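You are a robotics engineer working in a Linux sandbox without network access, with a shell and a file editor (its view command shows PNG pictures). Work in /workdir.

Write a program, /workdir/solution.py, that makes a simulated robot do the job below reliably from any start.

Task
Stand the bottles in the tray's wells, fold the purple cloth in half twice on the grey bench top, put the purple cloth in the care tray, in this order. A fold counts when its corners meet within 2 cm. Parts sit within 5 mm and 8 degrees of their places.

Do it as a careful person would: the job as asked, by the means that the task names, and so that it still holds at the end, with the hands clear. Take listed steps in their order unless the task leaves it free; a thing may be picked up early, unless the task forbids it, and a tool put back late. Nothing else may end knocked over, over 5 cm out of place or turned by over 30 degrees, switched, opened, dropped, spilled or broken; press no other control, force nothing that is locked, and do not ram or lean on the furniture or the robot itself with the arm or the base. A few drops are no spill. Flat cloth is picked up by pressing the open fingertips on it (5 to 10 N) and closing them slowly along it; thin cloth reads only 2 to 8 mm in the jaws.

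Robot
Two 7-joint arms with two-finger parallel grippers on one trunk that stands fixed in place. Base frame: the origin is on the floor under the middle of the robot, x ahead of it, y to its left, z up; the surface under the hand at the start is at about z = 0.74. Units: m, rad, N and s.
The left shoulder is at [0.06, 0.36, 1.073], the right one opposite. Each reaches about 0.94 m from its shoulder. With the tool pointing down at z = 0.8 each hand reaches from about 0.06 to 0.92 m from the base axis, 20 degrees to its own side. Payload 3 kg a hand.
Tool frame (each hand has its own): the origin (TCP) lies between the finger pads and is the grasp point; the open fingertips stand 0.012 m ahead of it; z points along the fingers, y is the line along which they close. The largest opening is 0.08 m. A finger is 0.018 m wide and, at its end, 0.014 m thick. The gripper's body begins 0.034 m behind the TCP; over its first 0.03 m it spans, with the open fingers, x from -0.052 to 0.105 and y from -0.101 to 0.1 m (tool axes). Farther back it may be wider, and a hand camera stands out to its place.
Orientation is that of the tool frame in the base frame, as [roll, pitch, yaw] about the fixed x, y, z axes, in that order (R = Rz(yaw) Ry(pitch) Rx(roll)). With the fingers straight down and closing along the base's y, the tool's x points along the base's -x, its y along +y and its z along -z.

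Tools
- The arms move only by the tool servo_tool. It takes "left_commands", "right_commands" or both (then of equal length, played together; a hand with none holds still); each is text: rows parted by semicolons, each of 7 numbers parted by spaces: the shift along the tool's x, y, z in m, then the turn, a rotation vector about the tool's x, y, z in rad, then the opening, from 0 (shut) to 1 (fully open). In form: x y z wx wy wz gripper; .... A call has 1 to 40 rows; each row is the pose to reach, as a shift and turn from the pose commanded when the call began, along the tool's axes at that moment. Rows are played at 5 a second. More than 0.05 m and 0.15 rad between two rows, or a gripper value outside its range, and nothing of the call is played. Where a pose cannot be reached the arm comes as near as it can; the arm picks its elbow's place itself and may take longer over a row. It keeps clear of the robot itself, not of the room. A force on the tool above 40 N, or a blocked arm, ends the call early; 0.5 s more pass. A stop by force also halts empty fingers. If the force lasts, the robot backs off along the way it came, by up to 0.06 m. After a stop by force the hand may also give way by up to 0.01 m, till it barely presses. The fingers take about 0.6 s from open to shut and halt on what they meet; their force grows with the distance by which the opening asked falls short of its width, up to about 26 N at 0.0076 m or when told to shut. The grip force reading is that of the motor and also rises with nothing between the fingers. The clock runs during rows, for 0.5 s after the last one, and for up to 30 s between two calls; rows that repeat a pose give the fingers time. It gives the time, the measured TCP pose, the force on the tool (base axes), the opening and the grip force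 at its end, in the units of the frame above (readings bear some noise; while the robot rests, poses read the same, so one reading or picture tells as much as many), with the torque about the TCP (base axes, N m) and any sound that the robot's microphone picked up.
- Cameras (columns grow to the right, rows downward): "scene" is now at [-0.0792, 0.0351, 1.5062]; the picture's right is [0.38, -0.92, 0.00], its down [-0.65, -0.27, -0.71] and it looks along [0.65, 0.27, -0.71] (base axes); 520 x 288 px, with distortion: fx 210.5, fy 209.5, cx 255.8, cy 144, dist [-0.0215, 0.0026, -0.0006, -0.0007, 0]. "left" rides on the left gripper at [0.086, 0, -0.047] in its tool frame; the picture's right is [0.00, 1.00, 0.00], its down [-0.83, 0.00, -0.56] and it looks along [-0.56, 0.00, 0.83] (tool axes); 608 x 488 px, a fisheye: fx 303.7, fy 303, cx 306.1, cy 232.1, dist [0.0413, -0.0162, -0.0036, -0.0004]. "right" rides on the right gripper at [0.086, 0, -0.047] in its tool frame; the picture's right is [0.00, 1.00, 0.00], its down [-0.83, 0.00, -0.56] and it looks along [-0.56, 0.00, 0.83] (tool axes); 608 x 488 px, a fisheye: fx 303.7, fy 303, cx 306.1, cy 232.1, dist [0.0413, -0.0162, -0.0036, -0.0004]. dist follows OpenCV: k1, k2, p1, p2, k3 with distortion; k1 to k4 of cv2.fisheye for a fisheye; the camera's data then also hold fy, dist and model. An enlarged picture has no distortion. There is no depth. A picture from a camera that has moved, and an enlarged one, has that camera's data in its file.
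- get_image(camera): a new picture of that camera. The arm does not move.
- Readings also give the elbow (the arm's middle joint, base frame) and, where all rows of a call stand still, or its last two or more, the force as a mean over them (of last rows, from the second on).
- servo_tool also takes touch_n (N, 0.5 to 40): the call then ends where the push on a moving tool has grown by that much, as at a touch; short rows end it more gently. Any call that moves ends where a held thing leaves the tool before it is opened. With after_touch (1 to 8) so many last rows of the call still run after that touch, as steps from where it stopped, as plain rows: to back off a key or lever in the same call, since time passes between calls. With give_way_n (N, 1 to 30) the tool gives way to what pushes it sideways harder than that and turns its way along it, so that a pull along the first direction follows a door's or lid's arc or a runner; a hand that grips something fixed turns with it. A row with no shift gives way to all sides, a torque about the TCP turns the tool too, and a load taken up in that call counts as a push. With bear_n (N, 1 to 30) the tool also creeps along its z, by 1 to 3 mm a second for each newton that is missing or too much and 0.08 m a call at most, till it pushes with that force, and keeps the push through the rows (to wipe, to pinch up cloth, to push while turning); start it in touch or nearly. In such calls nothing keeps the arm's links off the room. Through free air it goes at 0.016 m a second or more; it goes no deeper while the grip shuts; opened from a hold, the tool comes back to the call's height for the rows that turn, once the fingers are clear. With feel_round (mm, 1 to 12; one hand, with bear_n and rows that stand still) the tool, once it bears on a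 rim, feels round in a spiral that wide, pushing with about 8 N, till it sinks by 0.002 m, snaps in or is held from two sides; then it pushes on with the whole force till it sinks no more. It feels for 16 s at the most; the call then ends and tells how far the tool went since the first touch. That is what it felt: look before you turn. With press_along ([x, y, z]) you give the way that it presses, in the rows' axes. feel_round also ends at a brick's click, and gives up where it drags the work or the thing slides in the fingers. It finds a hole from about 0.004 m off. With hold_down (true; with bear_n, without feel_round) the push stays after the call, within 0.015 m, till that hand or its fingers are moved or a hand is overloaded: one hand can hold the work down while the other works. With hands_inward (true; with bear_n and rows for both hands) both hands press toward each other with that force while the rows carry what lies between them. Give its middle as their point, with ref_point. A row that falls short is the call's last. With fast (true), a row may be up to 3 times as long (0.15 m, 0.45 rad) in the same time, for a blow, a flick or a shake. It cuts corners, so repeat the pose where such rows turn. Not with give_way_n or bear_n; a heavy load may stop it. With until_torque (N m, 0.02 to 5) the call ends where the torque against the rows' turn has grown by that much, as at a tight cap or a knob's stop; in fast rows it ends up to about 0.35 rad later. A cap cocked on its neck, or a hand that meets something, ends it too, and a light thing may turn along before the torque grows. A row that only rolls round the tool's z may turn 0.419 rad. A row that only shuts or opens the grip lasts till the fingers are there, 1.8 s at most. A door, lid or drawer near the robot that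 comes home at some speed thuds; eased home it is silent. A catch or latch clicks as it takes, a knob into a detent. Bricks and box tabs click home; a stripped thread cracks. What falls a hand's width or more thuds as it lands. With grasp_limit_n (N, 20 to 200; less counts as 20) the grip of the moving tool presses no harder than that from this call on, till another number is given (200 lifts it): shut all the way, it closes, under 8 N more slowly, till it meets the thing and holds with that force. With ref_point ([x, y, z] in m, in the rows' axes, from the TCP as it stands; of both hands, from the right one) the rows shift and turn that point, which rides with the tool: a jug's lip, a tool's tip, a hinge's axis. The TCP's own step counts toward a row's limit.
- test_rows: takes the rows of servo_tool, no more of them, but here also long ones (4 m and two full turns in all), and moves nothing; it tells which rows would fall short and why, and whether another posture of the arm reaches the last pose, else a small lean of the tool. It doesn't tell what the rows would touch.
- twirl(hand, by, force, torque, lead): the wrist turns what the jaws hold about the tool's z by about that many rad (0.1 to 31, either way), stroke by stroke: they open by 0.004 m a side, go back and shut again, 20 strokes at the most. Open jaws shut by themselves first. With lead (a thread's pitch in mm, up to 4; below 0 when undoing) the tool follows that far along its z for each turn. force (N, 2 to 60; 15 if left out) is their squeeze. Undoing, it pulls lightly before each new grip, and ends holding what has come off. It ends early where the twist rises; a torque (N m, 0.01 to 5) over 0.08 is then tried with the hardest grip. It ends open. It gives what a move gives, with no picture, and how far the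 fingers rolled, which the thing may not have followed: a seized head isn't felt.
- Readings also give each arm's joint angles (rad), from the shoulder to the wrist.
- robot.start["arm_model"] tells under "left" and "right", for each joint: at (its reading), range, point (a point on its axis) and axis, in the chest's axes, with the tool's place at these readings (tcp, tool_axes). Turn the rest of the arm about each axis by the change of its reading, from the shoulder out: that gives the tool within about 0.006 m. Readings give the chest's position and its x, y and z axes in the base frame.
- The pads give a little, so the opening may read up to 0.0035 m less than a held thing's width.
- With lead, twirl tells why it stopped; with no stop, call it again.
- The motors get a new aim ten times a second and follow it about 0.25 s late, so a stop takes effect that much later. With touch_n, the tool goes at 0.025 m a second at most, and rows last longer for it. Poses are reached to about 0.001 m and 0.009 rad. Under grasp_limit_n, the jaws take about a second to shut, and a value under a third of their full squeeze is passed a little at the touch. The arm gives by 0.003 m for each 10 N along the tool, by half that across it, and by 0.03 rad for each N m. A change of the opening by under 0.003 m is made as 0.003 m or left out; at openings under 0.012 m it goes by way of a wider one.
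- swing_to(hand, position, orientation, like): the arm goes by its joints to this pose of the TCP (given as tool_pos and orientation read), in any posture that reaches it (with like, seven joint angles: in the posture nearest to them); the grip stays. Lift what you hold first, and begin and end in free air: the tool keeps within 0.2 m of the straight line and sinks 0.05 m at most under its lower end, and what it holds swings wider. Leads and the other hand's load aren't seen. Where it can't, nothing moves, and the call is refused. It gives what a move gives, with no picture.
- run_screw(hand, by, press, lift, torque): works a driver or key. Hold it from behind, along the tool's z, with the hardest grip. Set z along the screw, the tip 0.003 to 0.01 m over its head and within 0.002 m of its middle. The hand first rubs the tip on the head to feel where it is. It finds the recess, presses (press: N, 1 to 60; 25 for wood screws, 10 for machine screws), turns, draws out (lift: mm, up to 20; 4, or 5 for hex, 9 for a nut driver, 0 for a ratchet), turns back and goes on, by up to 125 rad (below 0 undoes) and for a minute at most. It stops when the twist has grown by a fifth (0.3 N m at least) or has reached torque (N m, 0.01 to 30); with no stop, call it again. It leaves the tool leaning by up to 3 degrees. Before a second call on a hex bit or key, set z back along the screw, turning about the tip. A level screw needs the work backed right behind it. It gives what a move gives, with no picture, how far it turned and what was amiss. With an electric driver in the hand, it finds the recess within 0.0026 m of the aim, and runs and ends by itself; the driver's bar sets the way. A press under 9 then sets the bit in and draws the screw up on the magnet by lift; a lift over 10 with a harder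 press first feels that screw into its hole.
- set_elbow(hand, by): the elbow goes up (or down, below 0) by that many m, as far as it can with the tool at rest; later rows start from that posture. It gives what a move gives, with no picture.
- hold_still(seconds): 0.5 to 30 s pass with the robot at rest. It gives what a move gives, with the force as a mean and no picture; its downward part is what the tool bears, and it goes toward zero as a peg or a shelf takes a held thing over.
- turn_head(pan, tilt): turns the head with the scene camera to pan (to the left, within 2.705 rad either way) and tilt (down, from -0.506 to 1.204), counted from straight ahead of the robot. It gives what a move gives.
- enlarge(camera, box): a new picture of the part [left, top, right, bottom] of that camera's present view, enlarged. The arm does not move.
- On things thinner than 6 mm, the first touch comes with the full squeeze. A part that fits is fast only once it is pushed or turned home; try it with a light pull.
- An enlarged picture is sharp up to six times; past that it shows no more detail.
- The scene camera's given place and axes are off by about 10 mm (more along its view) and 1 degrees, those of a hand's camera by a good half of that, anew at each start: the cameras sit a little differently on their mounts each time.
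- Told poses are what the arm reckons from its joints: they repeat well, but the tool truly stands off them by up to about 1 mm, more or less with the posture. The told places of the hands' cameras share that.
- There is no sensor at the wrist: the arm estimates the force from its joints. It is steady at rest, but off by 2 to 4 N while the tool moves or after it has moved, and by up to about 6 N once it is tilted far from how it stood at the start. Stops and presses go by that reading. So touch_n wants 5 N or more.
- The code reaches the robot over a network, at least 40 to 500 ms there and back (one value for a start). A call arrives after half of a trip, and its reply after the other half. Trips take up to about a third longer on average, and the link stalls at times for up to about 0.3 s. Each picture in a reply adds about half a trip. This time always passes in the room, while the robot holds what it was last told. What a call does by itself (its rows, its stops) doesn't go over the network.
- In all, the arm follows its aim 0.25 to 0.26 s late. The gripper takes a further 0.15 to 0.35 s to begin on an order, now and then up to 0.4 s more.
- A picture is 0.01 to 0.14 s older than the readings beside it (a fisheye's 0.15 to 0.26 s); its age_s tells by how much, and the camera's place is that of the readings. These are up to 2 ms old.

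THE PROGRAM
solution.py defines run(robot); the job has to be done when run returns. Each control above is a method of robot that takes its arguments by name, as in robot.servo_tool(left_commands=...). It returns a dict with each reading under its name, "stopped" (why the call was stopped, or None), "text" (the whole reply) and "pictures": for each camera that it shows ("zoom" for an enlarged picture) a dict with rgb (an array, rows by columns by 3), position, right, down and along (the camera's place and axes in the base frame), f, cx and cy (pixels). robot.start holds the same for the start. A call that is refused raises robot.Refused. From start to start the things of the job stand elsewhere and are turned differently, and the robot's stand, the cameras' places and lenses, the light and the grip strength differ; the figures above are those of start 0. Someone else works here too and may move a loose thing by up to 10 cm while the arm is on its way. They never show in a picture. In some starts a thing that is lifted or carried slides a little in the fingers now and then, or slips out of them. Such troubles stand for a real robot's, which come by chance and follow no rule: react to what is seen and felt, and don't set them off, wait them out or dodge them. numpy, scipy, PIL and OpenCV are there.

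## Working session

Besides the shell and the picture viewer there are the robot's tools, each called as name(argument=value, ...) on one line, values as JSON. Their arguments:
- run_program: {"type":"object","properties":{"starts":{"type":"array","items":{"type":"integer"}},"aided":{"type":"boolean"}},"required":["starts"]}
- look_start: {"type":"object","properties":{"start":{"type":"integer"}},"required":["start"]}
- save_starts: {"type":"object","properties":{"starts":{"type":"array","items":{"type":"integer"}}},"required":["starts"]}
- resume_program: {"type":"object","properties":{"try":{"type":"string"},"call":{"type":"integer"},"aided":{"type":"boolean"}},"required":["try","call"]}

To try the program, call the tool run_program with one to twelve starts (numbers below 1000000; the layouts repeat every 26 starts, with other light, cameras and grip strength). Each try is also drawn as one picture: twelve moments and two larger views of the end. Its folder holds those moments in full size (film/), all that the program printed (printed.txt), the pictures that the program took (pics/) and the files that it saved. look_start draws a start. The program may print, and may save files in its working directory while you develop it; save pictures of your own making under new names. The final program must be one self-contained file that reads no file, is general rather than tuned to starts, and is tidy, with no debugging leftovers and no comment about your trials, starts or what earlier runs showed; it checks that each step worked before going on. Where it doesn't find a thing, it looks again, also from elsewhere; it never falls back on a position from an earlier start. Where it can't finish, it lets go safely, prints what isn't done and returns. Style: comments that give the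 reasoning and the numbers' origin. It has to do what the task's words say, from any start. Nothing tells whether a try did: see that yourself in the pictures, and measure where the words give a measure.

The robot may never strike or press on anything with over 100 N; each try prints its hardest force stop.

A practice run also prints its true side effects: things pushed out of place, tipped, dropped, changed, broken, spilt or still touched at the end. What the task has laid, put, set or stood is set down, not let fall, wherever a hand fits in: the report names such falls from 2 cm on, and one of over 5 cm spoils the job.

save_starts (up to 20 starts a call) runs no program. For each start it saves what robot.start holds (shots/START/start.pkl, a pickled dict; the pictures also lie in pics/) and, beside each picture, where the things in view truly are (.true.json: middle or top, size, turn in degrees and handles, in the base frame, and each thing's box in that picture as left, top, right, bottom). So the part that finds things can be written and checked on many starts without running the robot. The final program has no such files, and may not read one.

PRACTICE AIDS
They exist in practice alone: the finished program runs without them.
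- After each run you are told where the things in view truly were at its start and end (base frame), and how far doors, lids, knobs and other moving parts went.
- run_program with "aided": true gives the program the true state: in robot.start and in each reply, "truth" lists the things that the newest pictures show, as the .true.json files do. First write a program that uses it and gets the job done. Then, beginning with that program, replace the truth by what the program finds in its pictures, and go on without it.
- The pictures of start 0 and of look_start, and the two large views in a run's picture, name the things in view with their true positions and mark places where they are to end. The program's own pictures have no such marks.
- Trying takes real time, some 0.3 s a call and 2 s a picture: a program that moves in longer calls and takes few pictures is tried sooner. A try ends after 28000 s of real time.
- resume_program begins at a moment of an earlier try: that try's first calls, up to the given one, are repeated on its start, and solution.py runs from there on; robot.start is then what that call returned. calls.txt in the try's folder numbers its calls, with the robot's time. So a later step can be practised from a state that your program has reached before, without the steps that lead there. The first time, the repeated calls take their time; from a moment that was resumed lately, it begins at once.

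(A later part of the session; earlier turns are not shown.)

```bash
cd /workdir && cat src/p3_bottles.py
```

```text
# ------------------------------------------------------------------------------ the bottle step

CAP_OPENING = 0.044         # 12 mm to spare on either side of a cap
FOOT_CLEARANCE = 0.015      # a carried bottle just passes over leads and their plugs
STANDOFF = 0.07             # from this far back the camera sees a whole bottle


def best_yaw(hand, point, lean, obstacles, strain=0.0):
    """The pose at a point with this lean that is in reach and clearest, or None."""
    ahead = bearing(point - SHOULDER[hand])
    choices = []
    for turn in SIDE[hand] * np.arange(-3.2, 1.5, 0.2):
        pose = pose_at(point, point[2], ahead + turn, lean)
        if all(reach_left(hand, p, strain) > 0 for p in (pose, backed_off(pose, STANDOFF), raised(pose, 0.96))):
            gap = min(hand_clearance(p, CAP_OPENING, obstacles)
                      for p in (pose, backed_off(pose, STANDOFF / 2)))
            if gap > 0.002:
                choices.append((min(gap, 0.015) - 0.002 * abs(wrap(pose[3])), tuple(pose)))
    return np.array(max(choices)[1]) if choices else None


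def plan_carry(bench, hand, bottle, start, goal, floor):
    """Poses to take a bottle by its cap and to set it down, as upright as reach allows.

    A bottle is round, so the hand may turn on the way; only its lean has to stay.
    """
    obstacles = bench.obstacles(but=bottle)
    for strain, lean in product((0.0, 0.008, 0.015), (0.0, 0.25, 0.45, -0.45, 0.65, -0.65, 0.9, -0.9)):
        take = best_yaw(hand, at_height(start, BENCH_Z + bottle.grip_height), lean, obstacles, strain)
        if take is not None:
            put = best_yaw(hand, at_height(goal, floor + bottle.grip_height), lean, obstacles)
            if put is not None:
                return take, put
    return None


def relay_place(bench, bottle):
    """A clear spot that both hands reach, for bottles that are too far for the left hand."""
    room = ndimage.distance_transform_edt(bench.bare & ~bench.cloth) * WORKSPACE.cell
    room = np.minimum(room, 0.06)
    for other, xy in bench.bottles.items():
        if other != bottle:
            room = np.minimum(room, length(WORKSPACE.xy - xy) - 0.04)
    farthest = np.max([length(WORKSPACE.xy - SHOULDER[hand][:2]) for hand in HANDS], axis=0)
    score = room - np.maximum(farthest - 0.74, 0) - 0.02 * length(WORKSPACE.xy - bench.bottles[bottle])
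    return WORKSPACE.place(np.unravel_index(score.argmax(), score.shape))


def carrying_route(bench, hand, bottle, start, goal):
    """Poses that carry a bottle round what is in its way, as low as may be.

    Should it slip out of the fingers, it then drops a finger's width and stays upright.
    """
    obstacles = bench.obstacles(but=bottle)
    way = (goal - start)[:2]
    u = np.linspace(0, 1, 200)[:, None]
    choices = []
    for share, bulge in product((0.15, 0.5, 0.85), np.arange(-0.9, 0.91, 0.1)):
        curve = start + u * (goal - start)
        curve[:, :2] += 2 * u * (1 - u) * ((share - 0.5) * way + bulge * across(way))
        # Evenly spaced at one row each: 0.11 m or 0.5 rad a second.
        rows = np.r_[0, np.cumsum(length(np.diff(curve, axis=0) * [45, 45, 0, 10, 0, 0]))]
        poses = curve[np.searchsorted(rows, np.linspace(0, rows[-1], int(rows[-1]) + 3)[:-1])]
        poses = np.vstack([poses, goal])
        near = length(poses[:, None, :2] - obstacles[:, :2]) < bottle.radius + 0.022
        tops = np.where(near, obstacles[:, 2], BENCH_Z).max(1)
        feet = (tops - 0.02 * np.abs(np.subtract.outer(*2 * [np.arange(len(tops))]))).max(1)
        poses[:, 2] = feet + FOOT_CLEARANCE + bottle.grip_height
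        cost = ((feet - BENCH_Z + 0.01)**2 + 0.0003 * (1 - WORKSPACE.read(bench.bare, poses[:, :2]))).sum()
        over_bench = poses[:, 0].min() > min(bench.edge + 0.05, start[0] - 0.003, goal[0] - 0.003)
        in_reach = min(reach_left(hand, pose) for pose in poses) > min(reach_left(hand, start), 0)
        choices.append((cost + (not over_bench) + (not in_reach) * (1 + abs(bulge)), poses))
    poses = min(choices, key=lambda choice: choice[0])[1]
    for pose in poses:
        # The hand has to pass the other bottles, too.
        while hand_clearance(pose, 2 * Bottle.CAP_RADIUS, obstacles) < 0.006:
            pose[2] += 0.005
    poses[:, 2] = ndimage.maximum_filter1d(poses[:, 2], 2, origin=-1)
    return poses


def bottle_box(bottle, xy):
    return cube(at_height(xy, BENCH_Z + bottle.height / 2), [0.035, 0.035, bottle.height / 2 + 0.01])


def holds_cap(rig, hand):
    return abs(rig.width(hand) - 2 * Bottle.CAP_RADIUS + 0.0015) < 0.004


def grip_cap(rig, hand, bottle, pose):
    rig.move(hand, pose, speed=0.15)
    rig.grip({hand: 0.0})
    if not holds_cap(rig, hand):
        let_go_of_bottle(rig, hand)
        raise Setback(f"the fingers missed the cap of the {bottle.name}")


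def take_bottle(rig, hand, bottle, pose):
    """Come close, look again in case the bottle was moved meanwhile, and grip its cap."""
    rig.opening[hand] = CAP_OPENING
    rig.travel(hand, backed_off(pose, STANDOFF), CRUISE_Z)
    for _ in range(3):
        picture = rig.look_closely(hand, bottle_box(bottle, pose[:2]))
        xy, share = fit_bottle(picture, bottle, pose[:2])
        if share < 0.5:
            raise Setback(f"the {bottle.name} is not where it was seen")
        miss, pose = length(xy - pose[:2]), np.r_[xy, pose[2:]]
        if miss < 0.004:
            break
        rig.move(hand, backed_off(pose, STANDOFF))
    grip_cap(rig, hand, bottle, pose)


def let_go_of_bottle(rig, hand):
    rig.grip({hand: CAP_OPENING})
    rig.move(hand, backed_off(rig.aim[hand], STANDOFF), speed=0.15)


def held_bottle(rig, hand, bottle):
    """The held bottle's foot and axis, by a close look."""
    pose = rig.pose(hand)
    foot = pose[:3] - bottle.grip_height * UP
    picture = rig.look_closely(hand, cube(foot + 0.04 * UP, [0.03, 0.03, 0.04]))
    seen_foot, axis, share = fit_tilted_bottle([picture], bottle, foot, UP, held=True)
    return (seen_foot, axis) if share > 0.4 else (foot, UP)


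def carry_bottle(bench, hand, bottle, put):
    rig = bench.rig
    rig.move(hand, *carrying_route(bench, hand, bottle, rig.aim[hand], put))
    if not holds_cap(rig, hand):
        raise Setback(f"the {bottle.name} slipped out of the fingers")


def set_on_bench(bench, hand, bottle, put):
    carry_bottle(bench, hand, bottle, put)
    bench.rig.touch_down(hand, put[2] - 0.003)
    let_go_of_bottle(bench.rig, hand)


def set_in_well(bench, bottle, put):
    """Line the held bottle up with its well by sight, and lower it. Returns whether it went in."""
    rig = bench.rig
    carry_bottle(bench, "left", bottle, put)
    hover = rig.aim["left"]
    for _ in range(4):
        if not bench.check_tray():
            return False
        foot, _ = held_bottle(rig, "left", bottle)
        well = at_height(on_tray(bench.tray, bottle.well), TRAY_RIM_Z + 0.005)
        over = shifted(rig.pose("left"), well - foot)
        rig.move("left", raised(over, hover[2]), over, speed=0.15)
        rig.settle("left", over)
        rig.touch_down("left", over[2] - 0.034)
        # The well is 25 mm deep; a bottle on its rim has come down by 5 only.
        if over[2] - rig.pose("left")[2] > 0.024:
            let_go_of_bottle(rig, "left")
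            return True
        rig.move("left", raised(over, hover[2]), speed=0.15)
    return False


def plan_righting(bench, bottle, foot, axis):
    """A hand, and its poses to take a fallen bottle by the cap and stand it on a clear spot.

    A bottle that lies too far off for that is only brought there, still lying.
    """
    place = relay_place(bench, bottle)
    # A hand that leans so far may meet the bench top itself.
    obstacles = np.vstack([bench.obstacles(but=bottle),
                           at_height(WORKSPACE.xy[::4, ::4].reshape(-1, 2), BENCH_Z)])
    cap = foot + bottle.grip_height * axis
    cap[2] = max(cap[2], BENCH_Z + 0.016)
    fallen = np.arccos(axis[2])
    for leans, turn, z in (((0.25, 0.0, 0.55), fallen, BENCH_Z + bottle.grip_height),
                           ((0.0, -0.3, -0.6), 0.0, BENCH_Z + bottle.radius + 0.004)):
        choices = []
        # The camera is beyond the cap's end or over the foot; the fingers lean toward the foot.
        for hand, beyond, lean, turns in product(HANDS, (1, -1), leans, (-1, 0, 1)):
            lean = min(lean, fallen)
            take = pose_at(cap, cap[2], bearing(-beyond * axis) + 2 * np.pi * turns, beyond * lean)
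            if min(reach_left(hand, pose, 0.008) for pose in (take, backed_off(take, STANDOFF))) > 0:
                put = best_yaw(hand, at_height(place, z), beyond * (lean - turn), obstacles)
                if put is not None:
                    gap = min(hand_clearance(take, CAP_OPENING, obstacles), 0.002)
                    choices.append((gap + 0.001 * (3 * lean + beyond - abs(put[3] - take[3]) / 3),
                                    hand, take, put))
        if choices:
            return max(choices, key=lambda choice: choice[0])[1:]
    raise Setback(f"no hand can get at the fallen {bottle.name}")


def right_bottle(bench, bottle, foot, axis):
    """Stand a fallen bottle up again on the bench."""
    rig = bench.rig
    hand = "left" if foot[1] > 0 else "right"
    rig.park(OTHER[hand])
    middle, pictures = foot + bottle.height / 2 * axis, []
    for turn in (-0.6, 0.6):        # two sides of it give its height
        pose = pose_to_view(middle, 0.26, bearing(middle - SHOULDER[hand]) + turn, 0.1)
        rig.move(hand, within_reach(hand, raised(pose, max(pose[2], CRUISE_Z))))
        pictures.append(rig.look_closely(hand, cube(middle, 0.07)))
    foot, axis, share = max((fit_tilted_bottle(pictures, bottle, *guess) for guess in
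                             ((foot, axis), (middle - 0.02 * UP, UP))), key=lambda fit: fit[2])
    if share < 0.35:
        raise Setback(f"the fallen {bottle.name} can't be made out")
    hand, take, put = plan_righting(bench, bottle, foot, axis)
    rig.park(OTHER[hand])
    rig.opening[hand] = CAP_OPENING
    rig.travel(hand, backed_off(take, STANDOFF), CRUISE_Z)
    grip_cap(rig, hand, bottle, take)
    # It is turned upright on the way, clear of the tray's rim and the cloth.
    rig.move(hand, shifted(take, [0, 0, 0.06]), shifted((take + put) / 2, [0, 0, 0.07]),
             shifted(put, [0, 0, 0.05]), shifted(put, [0, 0, 0.012]), speed=0.15)
    rig.touch_down(hand, put[2] - 0.005)
    let_go_of_bottle(rig, hand)


def stand_bottles(bench):
    """Look, and take the next bottle a stage on. Returns True once all stand in their wells."""
    rig = bench.rig
    places = bench.find_bottles()
    if not places:
        return True
    bottle, (start, axis) = next(iter(places.items()))
    if axis[2] < 0.5:
        right_bottle(bench, bottle, start, axis)
        return False
    plan = plan_carry(bench, "left", bottle, start, on_tray(bench.tray, bottle.well), TRAY_FLOOR_Z)
    if plan is not None and abs(plan[0][4]) < 0.3 and reach_left("left", plan[0]) > 0:
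        rig.park("right")
        take_bottle(rig, "left", bottle, plan[0])
        taken = rig.aim["left"]
        if not set_in_well(bench, bottle, plan[1]):
            set_on_bench(bench, "left", bottle, taken)
            bench.find_tray()
            raise Setback(f"the {bottle.name} would not go into its well")
        return False
    relay = relay_place(bench, bottle)
    plans = {hand: plan_carry(bench, hand, bottle, start, relay, BENCH_Z) for hand in HANDS}
    able = [hand for hand in HANDS if plans[hand] is not None]
    if not able:
        raise Setback(f"no hand can get at the {bottle.name}")
    hand = min(able, key=lambda hand: abs(plans[hand][0][4]) - reach_left(hand, plans[hand][0]))
    rig.park(OTHER[hand])
    take_bottle(rig, hand, bottle, plans[hand][0])
    set_on_bench(bench, hand, bottle, plans[hand][1])
    return False
```

```bash
cd /workdir && cat src/p4_outline.py src/p5_handling.py
```

```text
# ------------------------------------------------------------------------------ the cloth's outline

CLOTH_SIDE = 0.29           # measured from corner to corner on the cloth lying flat

# A point of the outline, and how likely it is one of the cloth's own four corners.
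Tip = namedtuple("Tip", "index xy trust")


def enclosed(polygon):
    """A polygon's area; below zero if it runs clockwise."""
    return (across(polygon) * np.roll(polygon, -1, 0)).sum() / 2


def cloth_mask(picture, grid, z):
    """The cells of a level grid that show cloth, and those that the picture shows at all."""
    points = at_height(grid.xy, z)
    seen = picture.sees(points)
    return ndimage.binary_opening(seen & (purple(picture, picture.project(points)) > 0.5)), seen


class Outline:
    """The cloth seen from above: points 1 mm apart, anticlockwise round it."""

    def __init__(self, picture, middle, z):
        grid = Grid(middle - 0.30, middle + 0.30, 0.001)
        mask, seen = cloth_mask(picture, grid, z)
        mask = ndimage.binary_fill_holes(largest_patch(mask))
        self.area = mask.sum() * grid.cell**2
        if self.area < 0.05 * CLOTH_SIDE**2:
            raise Setback("the cloth is not where it was seen")
        self.grid, self.picture = grid, picture
        self.depth = ndimage.distance_transform_edt(mask) * grid.cell
        self.whole = not (ndimage.binary_dilation(mask, iterations=3) & ~seen).any()
        self.middle = grid.xy[mask].mean(0)
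        contour = max(cv2.findContours(mask.astype(np.uint8), cv2.RETR_EXTERNAL,
                                       cv2.CHAIN_APPROX_NONE)[0], key=len)[:, 0, ::-1]
        points = ndimage.gaussian_filter1d(grid.place(contour), 1.5, axis=0, mode="wrap")
        if enclosed(points) < 0:
            points = points[::-1]
        steps = np.cumsum(length(points - np.roll(points, 1, 0)))
        even = np.arange(0, steps[-1], 0.001)
        self.points = np.stack([np.interp(even, steps, axis, period=steps[-1])
                                for axis in points.T], 1)

    def deepest(self, xy, within):
        """The place near xy that lies farthest inside the outline."""
        depth = np.where(length(self.grid.xy - xy) <= within, self.depth, -1)
        return self.grid.place(np.unravel_index(depth.argmax(), depth.shape))

    def angles(self, first, last):
        """At each point, the inner angle between the stretches so many mm before and after it."""
        before, after = (np.roll(self.points, sign * last, 0) - np.roll(self.points, sign * first, 0)
                         for sign in (1, -1))
        return (bearing(before) - bearing(after)) % (2 * np.pi)

    def tips(self):
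        """The outline's points. A true corner is square both near its tip and farther off."""
        bend = self.angles(0, 16)
        sharpest = (bend == ndimage.minimum_filter1d(bend, 41, mode="wrap")) & (bend < 2.7)
        # Blur rounds off the last 5 mm of a corner.
        misfit = ((self.angles(5, 18) - 1.6) / 0.28)**2 + ((self.angles(5, 38) - 1.57) / 0.30)**2
        return [Tip(i, self.points[i], 0.1 + 0.7 * np.exp(-misfit[i] / 2))
                for i in np.flatnonzero(sharpest)]

    def is_hem(self, first, second):
        """Whether the outline runs from one corner to the next as a whole, straight hem."""
        count = (second.index - first.index) % len(self.points)
        chord = second.xy - first.xy
        aside = (np.roll(self.points, -first.index, 0)[:count] - first.xy) @ across(unit(chord))
        return (min(first.trust, second.trust) > 0.25 and abs(length(chord) - CLOTH_SIDE + 0.008) < 0.019
                and np.abs(aside).max(initial=0) < 0.02)

    def near_hem(self):
        """The left and right corner of a whole hem that faces the robot, or None."""
        for left, right in permutations(self.tips(), 2):
            if abs(turn_of(left.xy, right.xy)) < 0.5 and self.is_hem(left, right):
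                return np.array([left.xy, right.xy])
        return None

    def near_corners(self):
        """The left and right end of a side that faces the robot squarely.

        They are taken from the sides that meet there, as the very corners may droop.
        """
        x, y = self.points[self.points[:, 0] < self.points[:, 0].min() + 0.03].T
        return np.array([[np.median(x[np.argsort(np.abs(y - end + inward))[:30]]), end]
                         for end, inward in ((y.max(), 0.03), (y.min(), -0.03))])

    def quad(self):
        """The four points of the outline that span the most area, anticlockwise."""
        hull = cv2.convexHull(self.points.astype(np.float32))[:, 0].astype(float)
        best = (0.0, None)
        for a in hull:
            # With a and c as a diagonal, the other two lie farthest from it on either side.
            aside = across(hull - a) @ (hull - a).T
            c = np.ptp(aside, axis=1).argmax()
            if np.ptp(aside[c]) > best[0]:
                best = (np.ptp(aside[c]), [a, hull[aside[c].argmin()], hull[c], hull[aside[c].argmax()]])
        return np.array(best[1])

    def corners_from(self, direction):
        """The quad's corners, anticlockwise from the one that lies most in this direction."""
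        quad = self.quad()
        return np.roll(quad, -(unit(quad - quad.mean(0)) @ heading(direction)).argmax(), 0)

    def is_folded(self, times):
        """Whether this is the outline of the cloth halved once or twice."""
        short, long = sorted(cv2.minAreaRect(self.points.astype(np.float32))[1])
        # The rolled creases and the blur add some 6 mm to a neat fold's outline.
        return (abs(short - CLOTH_SIDE / 2 - 0.006) < 0.018 and abs(long - CLOTH_SIDE / times - 0.006) < 0.022
                and self.area > 0.86 * short * long)


def turn_of(left, right):
    """How far the line between two places is turned from lying straight across the robot's front."""
    return wrap(bearing(left - right) - np.pi / 2)


# ------------------------------------------------------------------------------ handling cloth

NARROWEST, WIDEST = 0.118, 0.25     # spans: the hands all but touch; a whole hem between them
LOW_Z = BENCH_Z + 0.024             # the tips pass 1 cm over cloth that lies on the bench
HANG_Z = 1.10                       # a cloth held near a corner hangs clear of the bench
OVERHANG = 0.015                    # this much cloth stands out level past the edge; 0.025 droops
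EDGE_TILT = 0.6                     # tilted so far, the lower finger gets under the overhang
ANY_YAW = np.arange(-4, 4, 0.4)
PINCH_OPENING = 0.028               # so narrow a pinch takes the top layer only


def stance(xy, z, span, turn=0.0, tilt=0.0):
    """Both hands side by side about a middle. With a tilt, the fingers point away from the robot."""
    return np.array([xy[0], xy[1], z, span, turn, tilt])


def hand_poses(stance):
    """The hands' poses in a stance: cameras outward, jaws closing across the line between them."""
    z, span, turn, tilt = stance[2:]
    # Close together, or one behind the other, the wrists have to lean apart to clear each other.
    lean = np.clip(0.2 + 0.1 * abs(turn) - 2.0 * (span - 0.12), 0.0, 0.3)
    out = span / 2 * across(heading(turn))
    return {hand: np.array([*(stance[:2] + SIDE[hand] * out), z, turn - SIDE[hand] * np.pi / 2,
                            lean, SIDE[hand] * tilt]) for hand in HANDS}


def stance_on(left, right, z, tilt=0.0):
    return stance((left + right) / 2, z, length(left - right), turn_of(left, right), tilt)


def present_stance(rig):
    left, right = (rig.aim[hand] for hand in HANDS)
    return stance_on(left[:2], right[:2], (left[2] + right[2]) / 2, left[5])


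def through(*stances):
    return {hand: [hand_poses(s)[hand] for s in stances] for hand in HANDS}


def take_stance(rig, goal):
    """Bring both hands into a stance: turn them while they are well apart, then close in."""
    apart = raised(goal, CRUISE_Z + 0.03) + [0, 0, 0, 0.12, 0, 0]
    routes = through(apart, raised(goal, max(goal[2], 0.86)), goal)
    rig.move_hands({hand: [raised(rig.aim[hand], max(rig.aim[hand][2], CRUISE_Z))] + routes[hand]
                    for hand in HANDS})


def holds_cloth(rig, hand):
    """Empty jaws shut to 0.0002 or less; one layer keeps them 0.0009 apart."""
    return rig.width(hand) > 0.0006


def press(rig, *hands):
    """Lower the fingertips, hand by hand, till they bear on the cloth under them."""
    for hand in hands:
        pose = rig.aim[hand]
        rig.play({hand: [(raised(pose, z), rig.opening[hand])
                         for z in np.arange(pose[2], BENCH_Z + 0.0104, -0.0015)]}, touch_n=5)


def pinch(rig, *hands):
    """Press the open fingertips on the cloth and close them slowly along it."""
    empty = hands
    for opening in (PINCH_OPENING, 0.04):
        rig.grip({hand: opening for hand in empty})
        press(rig, *empty)
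        rig.play({hand: [(rig.aim[hand], share * opening)
                         for share in np.r_[1, np.linspace(1, 0, 8), 0]] for hand in empty}, bear_n=7)
        rig.grip({hand: 0.0 for hand in empty})
        empty = [hand for hand in hands if not holds_cloth(rig, hand)]
        if not empty:
            return
        rig.move_hands({hand: [raised(rig.aim[hand], LOW_Z)] for hand in empty})
    if len(empty) == len(hands):
        raise Setback("the fingers got no cloth")


def slide(rig, goals):
    """Press on the cloth and slide it over the bench, which is smoother than the pads."""
    press(rig, *goals)
    tracks = rig.legs({hand: [raised(goal, rig.aim[hand][2])] for hand, goal in goals.items()},
                      speed=0.09, turn=0.11)
    rig.play({hand: [(rig.aim[hand], rig.opening[hand])] + track + track[-1:]
              for hand, track in tracks.items()}, bear_n=4)
    rig.move_hands({hand: [raised(rig.aim[hand], BENCH_Z + 0.06)] for hand in goals}, speed=0.12)


def let_go_of_cloth(rig, *hands):
    rig.grip({hand: 0.04 for hand in hands})
    rig.move_hands({hand: [shifted(rig.aim[hand], [0, 0, 0.08])] for hand in hands}, speed=0.12)


def room_for(poses, opening, obstacles):
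    """The least that any of these (hand, pose) has to spare, in reach or in clearance."""
    return min(min(reach_left(hand, pose) - 0.01, hand_clearance(pose, opening, obstacles))
               for hand, pose in poses)


def roomiest_hand(bench, at, to, turn, yaws, opening):
    """A hand with room to go from one place to another, turning on its way, and its two poses."""
    obstacles = bench.obstacles(cloth=False)

    def poses(yaw):
        return [pose_at(at + u * (to - at), BENCH_Z + 0.014, yaw + u * turn) for u in (0, 0.5, 1)]

    def merit(choice):
        hand, yaw = choice
        room = room_for([(hand, pose) for pose in poses(yaw)], opening, obstacles)
        # The left hand is the one that is over the cloth already.
        return min(room, 0.015) - 0.001 * abs(yaw + turn / 2) - 0.002 * (hand == "right"), room

    hand, yaw = max(product(HANDS, yaws), key=merit)
    return (hand, *poses(yaw)[::2]) if merit((hand, yaw))[1] > 0 else None


def shove(bench, at, to, turn, closing=None):
    """Slide and turn the cloth with one wide-open hand, its jaws along a given bearing or any."""
    rig = bench.rig
    yaws = ANY_YAW if closing is None else closing + np.pi * np.arange(-2.5, 3)
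    plan = roomiest_hand(bench, at, to, turn, yaws, FULL_OPENING)
    if plan is None:
        raise Setback("there is no room for a hand on the cloth")
    hand, start, goal = plan
    rig.park(OTHER[hand])
    rig.opening[hand] = FULL_OPENING
    rig.travel(hand, raised(start, LOW_Z + 0.004), CRUISE_Z)
    slide(rig, {hand: goal})


def fetch(bench, outline):
    """Lift the cloth out of the tray, or out of a tight spot, and lay it on the clear strip."""
    rig, lane = bench.rig, np.array([bench.edge + 0.16, bench.lane])
    places = [outline.deepest(outline.middle + by * unit(lane - outline.middle), 0.02)
              for by in (0.0, 0.03, 0.06, 0.09)]
    plan = next(filter(None, (roomiest_hand(bench, at, at, 0.0, ANY_YAW, 0.04) for at in places)), None)
    if plan is None:
        raise Setback("no hand can get at the cloth")
    hand, start, _ = plan
    rig.park(OTHER[hand])
    rig.opening[hand] = PINCH_OPENING
    rig.travel(hand, raised(start, LOW_Z + 0.012), CRUISE_Z)
    pinch(rig, hand)
    rig.move(hand, within_reach(hand, raised(start, HANG_Z)), pose_at(lane - [0.04, 0], HANG_Z),
             pose_at(lane - [0.04, 0], 0.96), pose_at(lane + [0.08, 0], LOW_Z + 0.02), speed=0.16)
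    let_go_of_cloth(rig, hand)


def take_overhang(bench, ready):
    """Take cloth that overhangs the bench's edge by its two faces, which leaves it unmarked.

    From these poses over the cloth the hands tilt. The lower finger goes down in front of the
    cloth, in under it and up to the edge; it stays there while the upper one shuts on it.
    """
    rig = bench.rig
    poses = {hand: np.r_[pose[:5], SIDE[hand] * EDGE_TILT] for hand, pose in ready.items()}
    closing = np.array([np.cos(EDGE_TILT), 0, np.sin(EDGE_TILT)])

    def lower_tip_at(pose, ahead, up, opening=FULL_OPENING):
        tips = [bench.edge + ahead, pose[1], BENCH_Z + up] + opening / 2 * closing
        return np.r_[tips - FINGERTIP * tool_axes(pose)[:, 2], pose[3:]]

    def along(*places):
        return {hand: [lower_tip_at(pose, *place) for place in places] for hand, pose in poses.items()}

    def withdraw():
        rig.move_hands({hand: [shifted(rig.aim[hand], [0.01, 0, 0.05]), pose]
                        for hand, pose in ready.items()}, speed=0.12)

    rig.opening.update({hand: FULL_OPENING for hand in poses})
    try:
        rig.move_hands(along((-0.034, 0.02)), speed=0.16)
        rig.move_hands(along((-0.034, -0.028), (-0.003, -0.028), (-0.002, 0.004)), speed=0.06)
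    except Setback:
        bench.aside = min(bench.aside + 0.03, 0.13)
        withdraw()
        raise
    # The jaws lag behind their order by about a row more than the arm does.
    openings = np.r_[np.linspace(FULL_OPENING, 0, 11), 0, 0]
    stopped = rig.play({hand: [(lower_tip_at(pose, -0.002, 0.004, before), opening)
                               for before, opening in zip(openings, openings[1:])]
                        for hand, pose in poses.items()})
    rig.grip({hand: 0.0 for hand in poses})
    if stopped or not all(holds_cloth(rig, hand) for hand in poses):
        rig.grip({hand: 0.015 for hand in poses})
        rig.move_hands(along((-0.03, 0.005, 0.015)), speed=0.1)
        withdraw()
        raise Setback("the fingers missed the overhanging cloth")
    rig.move_hands({hand: [shifted(rig.aim[hand], [0, 0, 0.02])] for hand in poses}, speed=0.1)


def stretch(rig):
    """Part the hands till the cloth between them is taut. Returns a span just short of that."""
    goal = present_stance(rig)
    goal[3] = WIDEST + 0.006
    rig.play(rig.legs(through(goal), speed=0.05), touch_n=5)
    return max(present_stance(rig)[3] - 0.006, NARROWEST)


def draw(bench, span):
    """Hang the held cloth in front of the bench and draw it on over the edge, like a tablecloth.

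    The edge strokes out its folds, and the corners that hung lowest come to lie nearest.
    """
    def ahead(by, z):
        return stance([bench.edge + by, bench.lane], z, span)

    bench.rig.raise_elbows(*HANDS)
    bench.rig.move_hands(through(ahead(-0.04, HANG_Z - 0.02)))
    bench.rig.move_hands(through(ahead(-0.04, 0.93), ahead(0.10, 0.80), ahead(0.30, LOW_Z + 0.004)),
                         speed=0.16)
```

```bash
cd /workdir && cat src/p6_folding.py src/p9_main.py
```

```text
# ------------------------------------------------------------------------------ spreading

PINCH_INSET = 0.042         # a pinch on a hem leaves a lasting kink; 3 cm inside both hems, none


def pinch_choices(bench, outline):
    """Stances for pinching two of the outline's tips, likeliest to open the cloth first.

    Held by two neighbouring corners it hangs flat. Held anywhere else it still comes out
    wider, with corners showing for the next go.
    """
    tips = [tip for tip in outline.tips() if tip.xy[0] > bench.edge - 0.01]
    inside = {tip.index: outline.deepest(tip.xy, PINCH_INSET) for tip in tips}
    choices = []
    for left, right in permutations(tips, 2):
        choice = stance_on(inside[left.index], inside[right.index], LOW_Z + 0.004)
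        if abs(choice[4]) <= np.pi / 2:
            apart = length(left.xy - right.xy)
            neighbours = (1.5 if outline.is_hem(left, right) or outline.is_hem(right, left) else
                          0.2 if apart > CLOTH_SIDE + 0.02 else 1.0)
            merit = ((left.trust * right.trust * neighbours + 0.2 * min(apart, CLOTH_SIDE))
                     * (0.02 + ramp(choice[3], NARROWEST - 0.04, NARROWEST - 0.01)))
            choice[3] = max(choice[3], NARROWEST)
            choices.append((merit, choice))
    return [choice for _, choice in sorted(choices, key=lambda pair: -pair[0])]


def plan_spreading(bench, outline, shoved):
    """The move that best opens the cloth out, or first brings it within both hands' reach."""
    obstacles = bench.obstacles(cloth=False)
    choices = pinch_choices(bench, outline)
    able = [room_for(hand_poses(raised(choice, BENCH_Z + 0.014)).items(), PINCH_OPENING, obstacles)
            > 0.004 and min(pose[0] for pose in hand_poses(choice).values()) > bench.edge + 0.025
            for choice in choices]
    overhangs = outline.points[:, 0].min() < bench.edge + 0.002
    if any(able) and (shoved or able[0] and not overhangs):
        return spread, choices[able.index(True)]
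    at = outline.deepest(outline.middle, 0.05)
    to, turn = ((at + [0.08, 0], 0.0) if overhangs else
                (np.array([bench.edge + 0.19, bench.lane]), -choices[0][4] if choices else 0.0))
    if shoved and not overhangs or roomiest_hand(bench, at, to, turn, ANY_YAW, FULL_OPENING) is None:
        return fetch, outline
    return shove, at, to, turn


def spread(bench, choice):
    """Pinch the cloth in two places, hang it out between the hands and draw it onto the bench."""
    rig = bench.rig
    rig.opening.update({hand: PINCH_OPENING for hand in HANDS})
    take_stance(rig, choice)
    pinch(rig, *HANDS)
    hanging = stance([bench.edge + 0.12, bench.lane], HANG_Z, min(choice[3], WIDEST - 0.02))
    lifted = raised(choice, 0.95)
    rig.move_hands(through(*(lifted + u * (hanging - lifted) for u in np.linspace(0, 1, 4))))
    draw(bench, stretch(rig))
    let_go_of_cloth(rig, *HANDS)


# ------------------------------------------------------------------------------ folding

APEX_Z = BENCH_Z + 0.14     # half of the cloth hangs from the hands; a crease does not roll later
GRIP_INSET = 0.021          # from a corner along its hem, so that the whole pad is on cloth


def lies_ready(corners, x, lane, slack=0.005):
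    return np.abs(corners[:, 0] - x).max() < slack and abs(corners[:, 1].mean() - lane) < 0.02


def pull_hem_to_edge(bench, hem):
    """Pull the flat cloth by its near corners till they overhang. Pushed, it would pleat."""
    inward = -across(unit(hem[0] - hem[1]))
    start = stance_on(*(hem + 0.045 * inward), LOW_Z)
    start[3] -= 0.05
    bench.rig.opening.update({hand: 0.0 for hand in HANDS})
    take_stance(bench.rig, start)
    slide(bench.rig, hand_poses(stance([bench.edge - OVERHANG + 0.045, bench.lane], LOW_Z, start[3])))


def take_corners(bench, corners):
    """Take two overhanging corners. Returns how far the cloth reaches into each hand's jaws."""
    spare = np.clip(np.ptp(corners[:, 1]) - NARROWEST, 0, 2 * GRIP_INSET)
    inset = min(0.7 * spare, GRIP_INSET)        # on a narrow end, the left one gets the more
    span = max(np.ptp(corners[:, 1]) - spare, NARROWEST)
    ready = stance([bench.edge + 0.08, corners[0, 1] - inset - span / 2], 0.85, span)
    take_stance(bench.rig, ready)
    take_overhang(bench, hand_poses(ready))
    return bench.edge + 0.002 - corners[:, 0]


def see_corner(rig, hand, expected, direction):
    """The lying cloth's corner on a hand's side: its farthest point in a diagonal direction."""
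    grid = Grid(expected - 0.05, expected + 0.05, 0.001)
    picture = rig.look_closely(hand, cube(at_height(expected, BENCH_Z), [0.055, 0.055, 0.005]))
    mask, seen = cloth_mask(picture, grid, BENCH_Z + 0.002)
    places = grid.xy[mask]
    if len(places) > 200:
        corner = places[np.argsort(places @ direction)[-6:]].mean(0)
        if np.abs(corner - expected).max() < 0.045 and grid.read(seen, corner + 0.004 * direction):
            return corner
    raise Setback("the corner to fold onto can't be seen")


def lay_over(bench, targets, flaps, insets):
    """Carry the held corners over the cloth and lay them on the two opposite ones.

    Each hand's camera sees its target on the way, and again just before the end, since
    the lower layer creeps as the fold rolls over it.
    """
    rig = bench.rig
    start = present_stance(rig)
    way = np.sign(targets[0, 0] - start[0])

    def landing():
        places = targets - np.c_[way * flaps, insets * [1, -1]]
        goal = stance_on(*places, LOW_Z)
        goal[3] = start[3]
        return goal

    def look():
        if not all(holds_cloth(rig, hand) for hand in HANDS):
            raise Setback("the cloth slipped out of the fingers")
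        return np.array([see_corner(rig, hand, target, np.array([way, SIDE[hand]]))
                         for hand, target in zip(HANDS, targets)])

    def part_way(share, z):
        return raised(start + share * (landing() - start), z)

    rig.move_hands(through(part_way(0.22, 0.83), part_way(0.5, APEX_Z)), speed=0.12)
    rig.raise_elbows(*HANDS)
    targets = look()
    rig.move_hands(through(part_way(0.75, 0.83), part_way(0.94, 0.785)), speed=0.1)
    targets = look()
    rig.move_hands(through(landing()), speed=0.05)
    let_go_of_cloth(rig, *HANDS)


def fold_sheet(bench, hem):
    """Hang the cloth by this hem, draw it flat, and fold it back toward the robot."""
    rig = bench.rig
    flaps = take_corners(bench, hem)
    span = present_stance(rig)[3] - 0.003
    rig.move_hands(through(stance([bench.edge + 0.10, bench.lane], HANG_Z - 0.03, span)))
    draw(bench, span)
    near = present_stance(rig)[0] - CLOTH_SIDE + flaps
    targets = np.c_[near, bench.lane + CLOTH_SIDE / 2 * np.array([1, -1])]
    # Let go low, the flap that stood in the jaws falls on ahead: its length and 6 mm more.
    lay_over(bench, targets, flaps + 0.006, np.full(2, GRIP_INSET))


def fold_strip(bench, corners):
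    """Fold the strip's overhanging end onto its far end. Corners run from the near left one."""
    flaps = take_corners(bench, corners[:2])
    held = np.array([bench.rig.aim[hand][1] for hand in HANDS])
    # This end is laid 3 mm too far: going into the tray, the upper layers slip back by 6.
    lay_over(bench, corners[:1:-1], flaps + 0.001, np.abs(corners[:2, 1] - held))


# ------------------------------------------------------------------------------ stowing

CORNER_OVERHANG = 0.022     # a corner is narrow, so it may stand out farther than a hem


def plan_stowing(bench, flap):
    """Poses that trail the hanging quarter into the compartment along one of its diagonals.

    It is best laid the same face up and with the fingers tilted as they took it: bent any
    other way, the clamped layers shift on each other. The hand leads away from the bottles.
    """
    middle, obstacles = on_tray(bench.tray, COMPARTMENT), bench.obstacles(cloth=False)
    half = 0.108                # of the quarter's diagonal
    choices = []
    for diagonal, face, turns, (tilt, height), lean in product(
            ([1, -1], [-1, -1]), (1, -1), (-1, 0), ((0.45, 0.044), (0.3, 0.032), (0.0, 0.03)),
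            (0.0, 0.25, -0.25)):
        way = unit(on_tray(bench.tray, diagonal) - bench.tray[:2])
        yaw = bearing(way) % (2 * np.pi) + face * np.pi / 2 + turns * 2 * np.pi
        end = half - flap - 0.4 * height
        # The lowest corner touches down with the hand under way, so that it can't tuck under.
        poses = [np.r_[at_height(middle + along * way, TRAY_FLOOR_Z + up), yaw, lean, face * share * tilt]
                 for along, up, share in ((-half - 0.005, 2 * half + 0.005, 0.0),
                                          (end - 0.02, height + 0.016, 1.0), (end, height, 1.0))]
        reach = min(reach_left("left", pose) for pose in (raised(poses[0], 1.07), *poses))
        gap = min(hand_clearance(pose, 0.03, obstacles) for pose in poses)
        liking = face + tilt - 2 * abs(lean) - 0.05 * abs(yaw)
        choices.append((min(reach - 0.005, gap - 0.002, 0) + 0.001 * liking, poses))
    return max(choices, key=lambda choice: choice[0])[1]


def stow(bench, corner):
    """Carry the folded cloth by its four corners, so that they can't part, into the tray."""
    rig = bench.rig
    route = plan_stowing(bench, bench.edge + 0.002 - corner[0])
    ready = pose_at([bench.edge + 0.08, corner[1]], 0.85, -np.pi / 2)
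    rig.travel("left", ready, CRUISE_Z)
    take_overhang(bench, {"left": ready})
    rig.move("left", raised(ready, 0.97), speed=0.12)
    # At this height the hanging cloth passes over the bottles.
    rig.move("left", raised(rig.aim["left"], 1.07), raised(route[0], 1.07), speed=0.16)
    if not holds_cloth(rig, "left"):
        raise Setback("the cloth slipped out of the fingers")
    rig.move("left", *route, speed=0.09)
    let_go_of_cloth(rig, "left")


# ------------------------------------------------------------------------------ the cloth step

class Cloth:
    """How far the cloth has got. Every move starts from a fresh look at it."""

    def __init__(self, bench):
        self.bench = bench
        self.place = None
        self.folds = 0
        self.loose = 0.0            # once folded: the bearing from its middle to its corners
        self.last = None            # the move that was last begun

    def view(self, z=BENCH_Z + 0.003):
        """The whole outline from straight above, after a wider search if it has been moved."""
        rig = self.bench.rig
        for distance in (0.36 if self.folds else 0.44, 0.48, 0.52):
            pose = within_reach("left", pose_to_view(at_height(self.place, z), distance, 0.0, -0.26))
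            rig.move_hands({hand: [raised(rig.aim[hand], max(rig.aim[hand][2], CRUISE_Z)), goal]
                            for hand, goal in zip(HANDS, (pose, PARK["right"]))})
            rig.unwind(*HANDS)
            rig.raise_elbows(*HANDS)
            picture = rig.look_closely("left", cube(at_height(self.place, z), [0.24, 0.24, 0]))
            try:
                outline = Outline(picture, self.place, z)
            except Setback:
                self.place = self.bench.find_cloth()
                continue
            self.place = (outline.points.min(0) + outline.points.max(0)) / 2
            if outline.whole:
                return outline
        raise Setback("the cloth can't be seen whole")

    def advance(self):
        """Look, and make the next move. Returns True once the cloth lies folded in the tray."""
        bench = self.bench
        if self.place is None:
            self.place = bench.find_cloth()
            bench.choose_lane()
        outline = self.view()
        if self.folds and not outline.is_folded(self.folds):
            self.folds = 0
        beyond = past_compartment(bench.tray, outline.points)
        if self.folds == 2 and beyond.max() < 0.003:
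            return True
        if np.mean(beyond < 0) > 0.15:
            self.folds = 0
            self.make(fetch, outline)
        else:
            (self.open_out, self.halve_strip, self.put_away)[self.folds](outline)
        return False

    def make(self, move, *how):
        """Make a move that leaves the cloth on the clear strip."""
        lane = self.bench.side_lane() if self.folds else self.bench.lane
        self.last, self.place = move, np.array([self.bench.edge + 0.15, lane])
        move(self.bench, *how)

    def open_out(self, outline):
        bench = self.bench
        hem, ends = outline.near_hem(), outline.near_corners()
        if (self.last is pull_hem_to_edge and lies_ready(ends, bench.edge - OVERHANG, bench.lane, 0.01)
                and np.ptp(ends[:, 1]) > CLOTH_SIDE - 0.03):
            self.make(fold_sheet, ends)
            self.folds, self.loose = 1, np.pi
        elif (hem is not None and hem[:, 0].min() > bench.edge + 0.002 and not outline.is_folded(1)
              and self.last not in (fold_sheet, fold_strip)):
            self.make(pull_hem_to_edge, hem)
        else:
            self.make(*plan_spreading(bench, outline, self.last is shove))

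    def halve_strip(self, outline):
        """Turn the strip till its loose side is on the left and one end overhangs; fold it."""
        bench = self.bench
        corners = outline.corners_from(self.loose + 1.1)
        along = unit(corners[2:].mean(0) - corners[:2].mean(0))
        if along[0] > 0.98:
            corners[:2] = outline.near_corners()
        x, y = bench.edge - OVERHANG, bench.side_lane()
        if lies_ready(corners[:2], x, y):
            self.make(fold_strip, corners)
            self.folds, self.loose = 2, np.pi / 4
            bench.find_tray()
            return
        turn = -turn_of(*corners[:2]) if along[0] > 0.98 else -bearing(along)
        # Swung round too near the edge, its corners would sweep over it and droop.
        inside, beyond = (CLOTH_SIDE / 2, 0.03) if abs(turn) > 0.3 else (0.09, 0.0)
        self.make(shove, corners[:2].mean(0) + inside * along, np.array([x + inside + beyond, y]),
                  turn, bearing(along))
        self.loose = np.pi / 2

    def put_away(self, outline):
        """Turn the quarter till its four corners overhang, pointing at the robot; stow it."""
        bench = self.bench
        corners = outline.corners_from(self.loose)
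        along = unit(corners[2] - corners[0])
        x, y = bench.edge - CORNER_OVERHANG, bench.side_lane()
        if lies_ready(corners[:1], x, y) and abs(bearing(along)) < 0.1:
            self.folds = 0          # if it drops on the way, it is folded afresh
            self.make(stow, corners[0])
            self.folds, self.place = 2, on_tray(bench.tray, COMPARTMENT)
            return
        beyond = 0.02 if abs(bearing(along)) > 0.3 else 0.0
        self.make(shove, corners[0] + 0.095 * along, np.array([x + 0.095 + beyond, y]),
                  -bearing(along), bearing(across(along)))
        self.loose = np.pi


# ------------------------------------------------------------------------------ the job

def let_go_safely(bench):
    """After a setback: set down what a hand still holds, and lift both hands clear."""
    rig = bench.rig
    shut = [hand for hand in HANDS if rig.opening[hand] == 0]
    for hand in shut:
        if holds_cap(rig, hand):
            rig.touch_down(hand, LOW_Z)
            let_go_of_bottle(rig, hand)
    if any(holds_cloth(rig, hand) and rig.opening[hand] == 0 for hand in shut):
        # It may hang in front of the bench, so it is drawn back on before it is let go.
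        middle = np.mean([rig.aim[hand][:2] for hand in shut], axis=0)
        back = np.array([bench.edge + 0.26, bench.lane]) - middle
        rig.move_hands({hand: [raised(shifted(rig.aim[hand], 0.6 * back), max(rig.aim[hand][2], 0.82)),
                               np.r_[rig.aim[hand][:2] + back, LOW_Z + 0.02, rig.aim[hand][3:5], 0]]
                        for hand in shut}, speed=0.16)
    rig.grip({hand: CAP_OPENING for hand in HANDS})
    rig.move_hands({hand: [raised(rig.aim[hand], max(rig.aim[hand][2], CRUISE_Z))] for hand in HANDS})


def persist(bench, move, goes):
    """Repeat a move till it reports its step done, or fails time after time. Returns whether done."""
    failures = 0
    for _ in range(goes):
        try:
            if move():
                return True
            failures = 0
        except (Setback, bench.rig.robot.Refused) as setback:
            print("Setback:", setback)
            with suppress(Setback, bench.rig.robot.Refused):
                let_go_safely(bench)
            failures += 1
            if failures == 8:
                break
    return False


def run(robot):
    bench = Bench(Rig(robot))
    cloth = Cloth(bench)
    steps = [("finding the tray and the bench's edge", bench.survey, 3),
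             ("standing the bottles in the wells", lambda: stand_bottles(bench), 24),
             ("folding the cloth twice and putting it in the tray", cloth.advance, 60)]
    while steps and persist(bench, *steps[0][1:]):
        steps.pop(0)
    with suppress(Setback, robot.Refused):
        bench.rig.park(*HANDS)
    print("Not done: " + "; ".join(name for name, _, _ in steps) if steps else "Done.")
```

```bash
cd /workdir && ls dev && cat dev/mk.sh dev/h2.py dev/e10.py dev/e8.py dev/e11.py dev/lg.sh dev/st.py
```

```text
cal.py
cl.py
col.py
e1.py
e10.py
e11.py
e2.py
e3.py
e4.py
e5.py
e6.py
e7.py
e8.py
e9.py
geo.py
h2.py
hooks.py
ik.py
ik2.py
ik3.py
ik4.py
ik5.py
last.sh
lg.sh
lib0.py
load.py
mk.sh
mont.py
names.py
prof.py
room.py
st.py
state.py
t1.py
t2.py
t3.py
t4.py
t5.py
t6.py
t7.py
t8.py
views.py
#!/bin/bash
cd /workdir; cat src/p[0-9]*.py dev/hooks.py "${@/#/dev/}" > solution.py; python3 dev/names.py solution.py; date
# ---- cloth logging
NS=[0]
def tc(rig,fresh=False):
    if fresh: rig.robot.get_image(camera='scene')
    t=TRUTH.get('purple cloth')
    return None if t is None else np.array(t['own_corners'])
def gapstr(c):
    if c is None: return ''
    D=length(c[:,None]-c[None]); 
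    return str(np.round(1000*(c-[0,0,0.74])).astype(int).tolist()).replace(' ','')+' gaps '+' '.join('%.0f'%(1000*D[i,j]) for i,j in ((0,1),(1,2),(2,3),(3,0),(0,2),(1,3)))
def draw_outline(o,tag,half=0.22,marks=()):
    g=Grid(o.middle-half,o.middle+half,half/200); p=o.picture
    px=p.project(at_height(g.xy[::-1,::-1],BENCH_Z+0.003)).astype(np.float32)
    im=cv2.remap(p.data['rgb'][...,::-1],px[...,0],px[...,1],cv2.INTER_AREA)
    im=np.clip(im*(190/p.grey.mean()),0,255).astype(np.uint8)
    U=lambda q:tuple(int(v) for v in (len(g.xy)-1-(np.array(q)[:2]-g.low)/g.cell)[::-1])
    for i,q in enumerate(TRUTH.get('purple cloth',{}).get('own_corners',[])):
        cv2.circle(im,U(q),3,(0,255,0) if q[2]<0.75 else (0,200,255),1); cv2.putText(im,str(i),(U(q)[0]+5,U(q)[1]),0,0.5,(0,255,0),1)
    for t in o.tips():
        if t.trust>0.15: cv2.putText(im,'%.0f'%(10*t.trust),(U(t.xy)[0]-14,U(t.xy)[1]+12),0,0.45,(255,255,255),1)
    for q in marks: cv2.drawMarker(im,U(q),(0,0,255),cv2.MARKER_CROSS,10,2)
    cv2.putText(im,tag,(5,45),0,0.6,(0,255,255),2)
    return im
LAST={}
_view=Cloth.view
def view(self,*a,**k):
    pass
    o=_view(self,*a,**k); rig=self.bench.rig
    if AIDED: rig.robot.get_image(camera='scene')
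    rect=sorted(cv2.minAreaRect(o.points.astype(np.float32))[1])
    tag='v%d #%d f%d'%(NS[0],rig.robot.n,self.folds)
    log('VIEW',tag,'t=%.0f'%rig.readings['clock'],'area %.2f'%(o.area/CLOTH_SIDE**2),'rect %.0f x %.0f fill %.2f'%(1000*rect[0],1000*rect[1],o.area/rect[0]/rect[1]),gapstr(tc(rig)))
    LAST.update(o=o,tag=tag,name=f'snap{NS[0]:02d}.png'); cv2.imwrite(LAST['name'],draw_outline(o,tag))
    pickle.dump(dict(data={k:v for k,v in o.picture.data.items()},grey=o.picture.grey,mount=rig.mount,middle=o.grid.low+0.3,truth=tc(rig),folds=self.folds,edge=self.bench.edge),open(f'view{NS[0]:02d}.pkl','wb'))
    pickle.dump(dict(mount=rig.mount,grey=rig.grey,tray=self.bench.tray,edge=self.bench.edge,lane=self.bench.lane,bare=self.bench.bare,cloth=self.bench.cloth,C={k:(v.__name__ if callable(v) else v) for k,v in self.__dict__.items() if k!='bench'},n=rig.robot.n),open(f'state{NS[0]:02d}.pkl','wb'))
    NS[0]+=1
    return o
Cloth.view=view
_pinch=pinch
def pinch(rig,*hands):
    if LAST: cv2.imwrite(LAST['name'],draw_outline(LAST['o'],LAST['tag'],marks=[rig.aim[h] for h in hands]))
    try: _pinch(rig,*hands)
    finally: log('PINCH',[rig.width(h) for h in hands])
_letgo=let_go_of_cloth
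def let_go_of_cloth(rig,*hands):
    if AIDED: log('LETGO',[rig.pose(h)[:3] for h in hands],[rig.width(h) for h in hands],gapstr(tc(rig,True)))
    _letgo(rig,*hands)
_to=take_overhang
def take_overhang(bench,poses):
    rig=bench.rig; _to(bench,poses)
    log('TOOK',[rig.pose(h)[:3] for h in poses],[rig.width(h) for h in poses],gapstr(tc(rig,True)) if AIDED else '')
    if AIDED:
      for h in poses:
        p=rig.look_closely(h,cube(rig.pose(h)[:3],[0.025,0.025,0.025]))
        cv2.imwrite(f'snap{NS[0]-1:02d}{h[0]}.png',np.clip(p.data['rgb'][...,::-1]*(200/p.grey.mean()),0,255).astype(np.uint8))
_sc=see_corner
def see_corner(rig,hand,e,d):
    r=_sc(rig,hand,e,d)
    if AIDED and hand=='right': log('MID',gapstr(tc(rig,True)))
    return r
watch('stretch','shove','see_corner','take_corners','pull_hem_to_edge','fold_sheet','fold_strip','stow','spread')
AIDED=True
def resume(robot,s):
    rig=Rig(Spy(robot)); bench=Bench(rig)
    rig.mount['left'],rig.mount['right'],bench.tray=(np.array(v) for v in STATES[s])
    bench.bottles={b:on_tray(bench.tray,b.well) for b in BOTTLES}
    return rig,bench
STATES={1:([0.0036,-0.0064,-0.0043,-0.0115,-0.0102,-0.0076],[0.0043,0,0.0035,-0.0005,0.0002,-0.0093],[0.6899,0.4086,1.6906]),
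        11:([0.004,0.0015,0.0112,0.0033,-0.0002,-0.0032],[-0.0026,0.0018,-0.0013,-0.007,-0.0024,-0.0086],[0.5963,0.3746,2.2043])}
_run=run
watch('spot_bottle','fit_tilted_bottle','plan_righting','set_in_well','fetch','stands_in_well')
_cl=Bench.choose_lane
def cl(self): _cl(self); log('LANE',self.edge,self.lane,self.tray)
Bench.choose_lane=cl
_lgs=let_go_safely
def let_go_safely(bench):
    import sys
    log('SETBACK',sys.exc_info()[1],f'#{bench.rig.robot.n}'); _lgs(bench)
_cr=carrying_route
def carrying_route(bench,hand,bottle,a,b):
    r=_cr(bench,hand,bottle,a,b); log('CARRY',hand,bottle.name,np.round(1000*(r[:,2]-bottle.grip_height-BENCH_Z)).astype(int).tolist()); return r
def run(robot):
    _run(Spy(robot))
def run(robot):
    rig,bench,cloth=restore(robot)
    for k in range(STEPS):
        try:
            if cloth.advance(): break
        except Setback as e:
            print('SETBACK',e); log('SETBACK',e); break
    else: cloth.view()
def run(robot):
    rig=Rig(Spy(robot)); bench=Bench(rig)
    rig.park(*HANDS)
    E=0.30 if robot.start['left_tool_pos'][0]*1000%2<1 else 0.30
    def J(tag): log(tag,*[np.round(rig.readings[h+'_joint angles'],2).tolist() for h in HANDS])
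    for E,lane,y in ((0.30,0,0),(0.30,-0.02,-0.03),(0.30,-0.012,-0.07),(0.30,0.04,0.04),(0.30,0.08,0.08),(0.35,0,0),(0.35,0.04,0.04),(0.40,-0.02,-0.02),(0.45,0.0,0.0),(0.45,0.08,0.08)):
        log('CASE',E,lane,y)
        try:
            rig.move_hands({'left':[pose_at([E+0.17,lane],1.03,0,-0.26)],'right':[PARK['right']]}); rig.unwind(*HANDS); rig.raise_elbows(*HANDS)
            take_stance(rig,stance([E+0.08,lane],0.86,WIDEST)); J('ready')
            rig.move_hands(through(stance([E-0.008,lane],0.80,WIDEST,0,0.6)),speed=0.16); J('tilted')
            rig.move_hands(through(stance([E-0.008,y],0.80,0.12,0,0.6)),speed=0.16); J('closed')
            z=0.745 if E<0.42 else 0.80
            rig.move_hands(through(stance([E-0.008,y],z,0.12,0,0.6),stance([E+0.023,y],z,0.12,0,0.6),stance([E+0.024,y],z+0.03,0.12,0,0.6),stance([E-0.008,y],z+0.01,0.12,0,0.6)),speed=0.1); J('low')
            rig.move_hands(through(stance([E+0.05,y],0.84,0.12,0,0.47),stance([E+0.125,y],0.89,0.12,0,0.3)),speed=0.12); J('apex')
            rig.raise_elbows(*HANDS)
            rig.move_hands(through(stance([E+0.19,y],0.87,0.12,0,0.15),stance([E+0.25,y],0.86,0.12,0,0.0)),speed=0.12); J('end')
        except Setback as e: log('SETBACK',e); J('fail')
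        try: rig.move_hands(through(stance([E+0.2,lane],0.95,0.3))); rig.park(*HANDS)
        except Setback as e: log('SETBACK2',e); break
#!/bin/bash
# usage: lg.sh RUNDIRGLOB : the log without the per-call lines
cd /workdir; for d in runs/$1*; do echo "== $d"; grep -v '^  #' $d/log.txt | grep -v -E "${2:-zzzz}" | cut -c1-200; done
# usage: st.py RUN VIEWNO STEPS [START]  -> dev/state.py, prints the call to resume from
import sys,glob,pickle,zlib,base64,re
d=glob.glob(f'/workdir/runs/{sys.argv[1]}*')[0]
raw=open(f'{d}/state{int(sys.argv[2]):02d}.pkl','rb').read(); S=pickle.loads(raw)
open('/workdir/dev/state.py','w').write(f'''
import zlib,base64
STATE=pickle.loads(zlib.decompress(base64.b64decode({base64.b64encode(zlib.compress(raw))!r})))
def restore(robot):
    rig=Rig(Spy(robot)); bench=Bench(rig); S=STATE
    rig.mount,rig.grey=S['mount'],S['grey']; bench.tray,bench.edge,bench.lane,bench.bare,bench.cloth=(S[k] for k in ('tray','edge','lane','bare','cloth'))
    bench.bottles={{b:on_tray(bench.tray,b.well) for b in BOTTLES}}
    for h in HANDS: rig.look(h)
    cloth=Cloth(bench); cloth.__dict__.update(S['C'])
    cloth.last=globals().get(S['C'].get('last') or '')
    return rig,bench,cloth
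STEPS={sys.argv[3]}
''')
calls=[l for l in open(d+'/calls.txt').read().splitlines() if l.strip()]
last=int(re.match(r'\s*(\d+)',calls[-1]).group(1))
own=max(int(m) for m in re.findall(r'^  #(\d+) ',open(d+'/log.txt').read(),re.M))
print(d.split('/')[-1],'resume at',last-own+S['n'])
```

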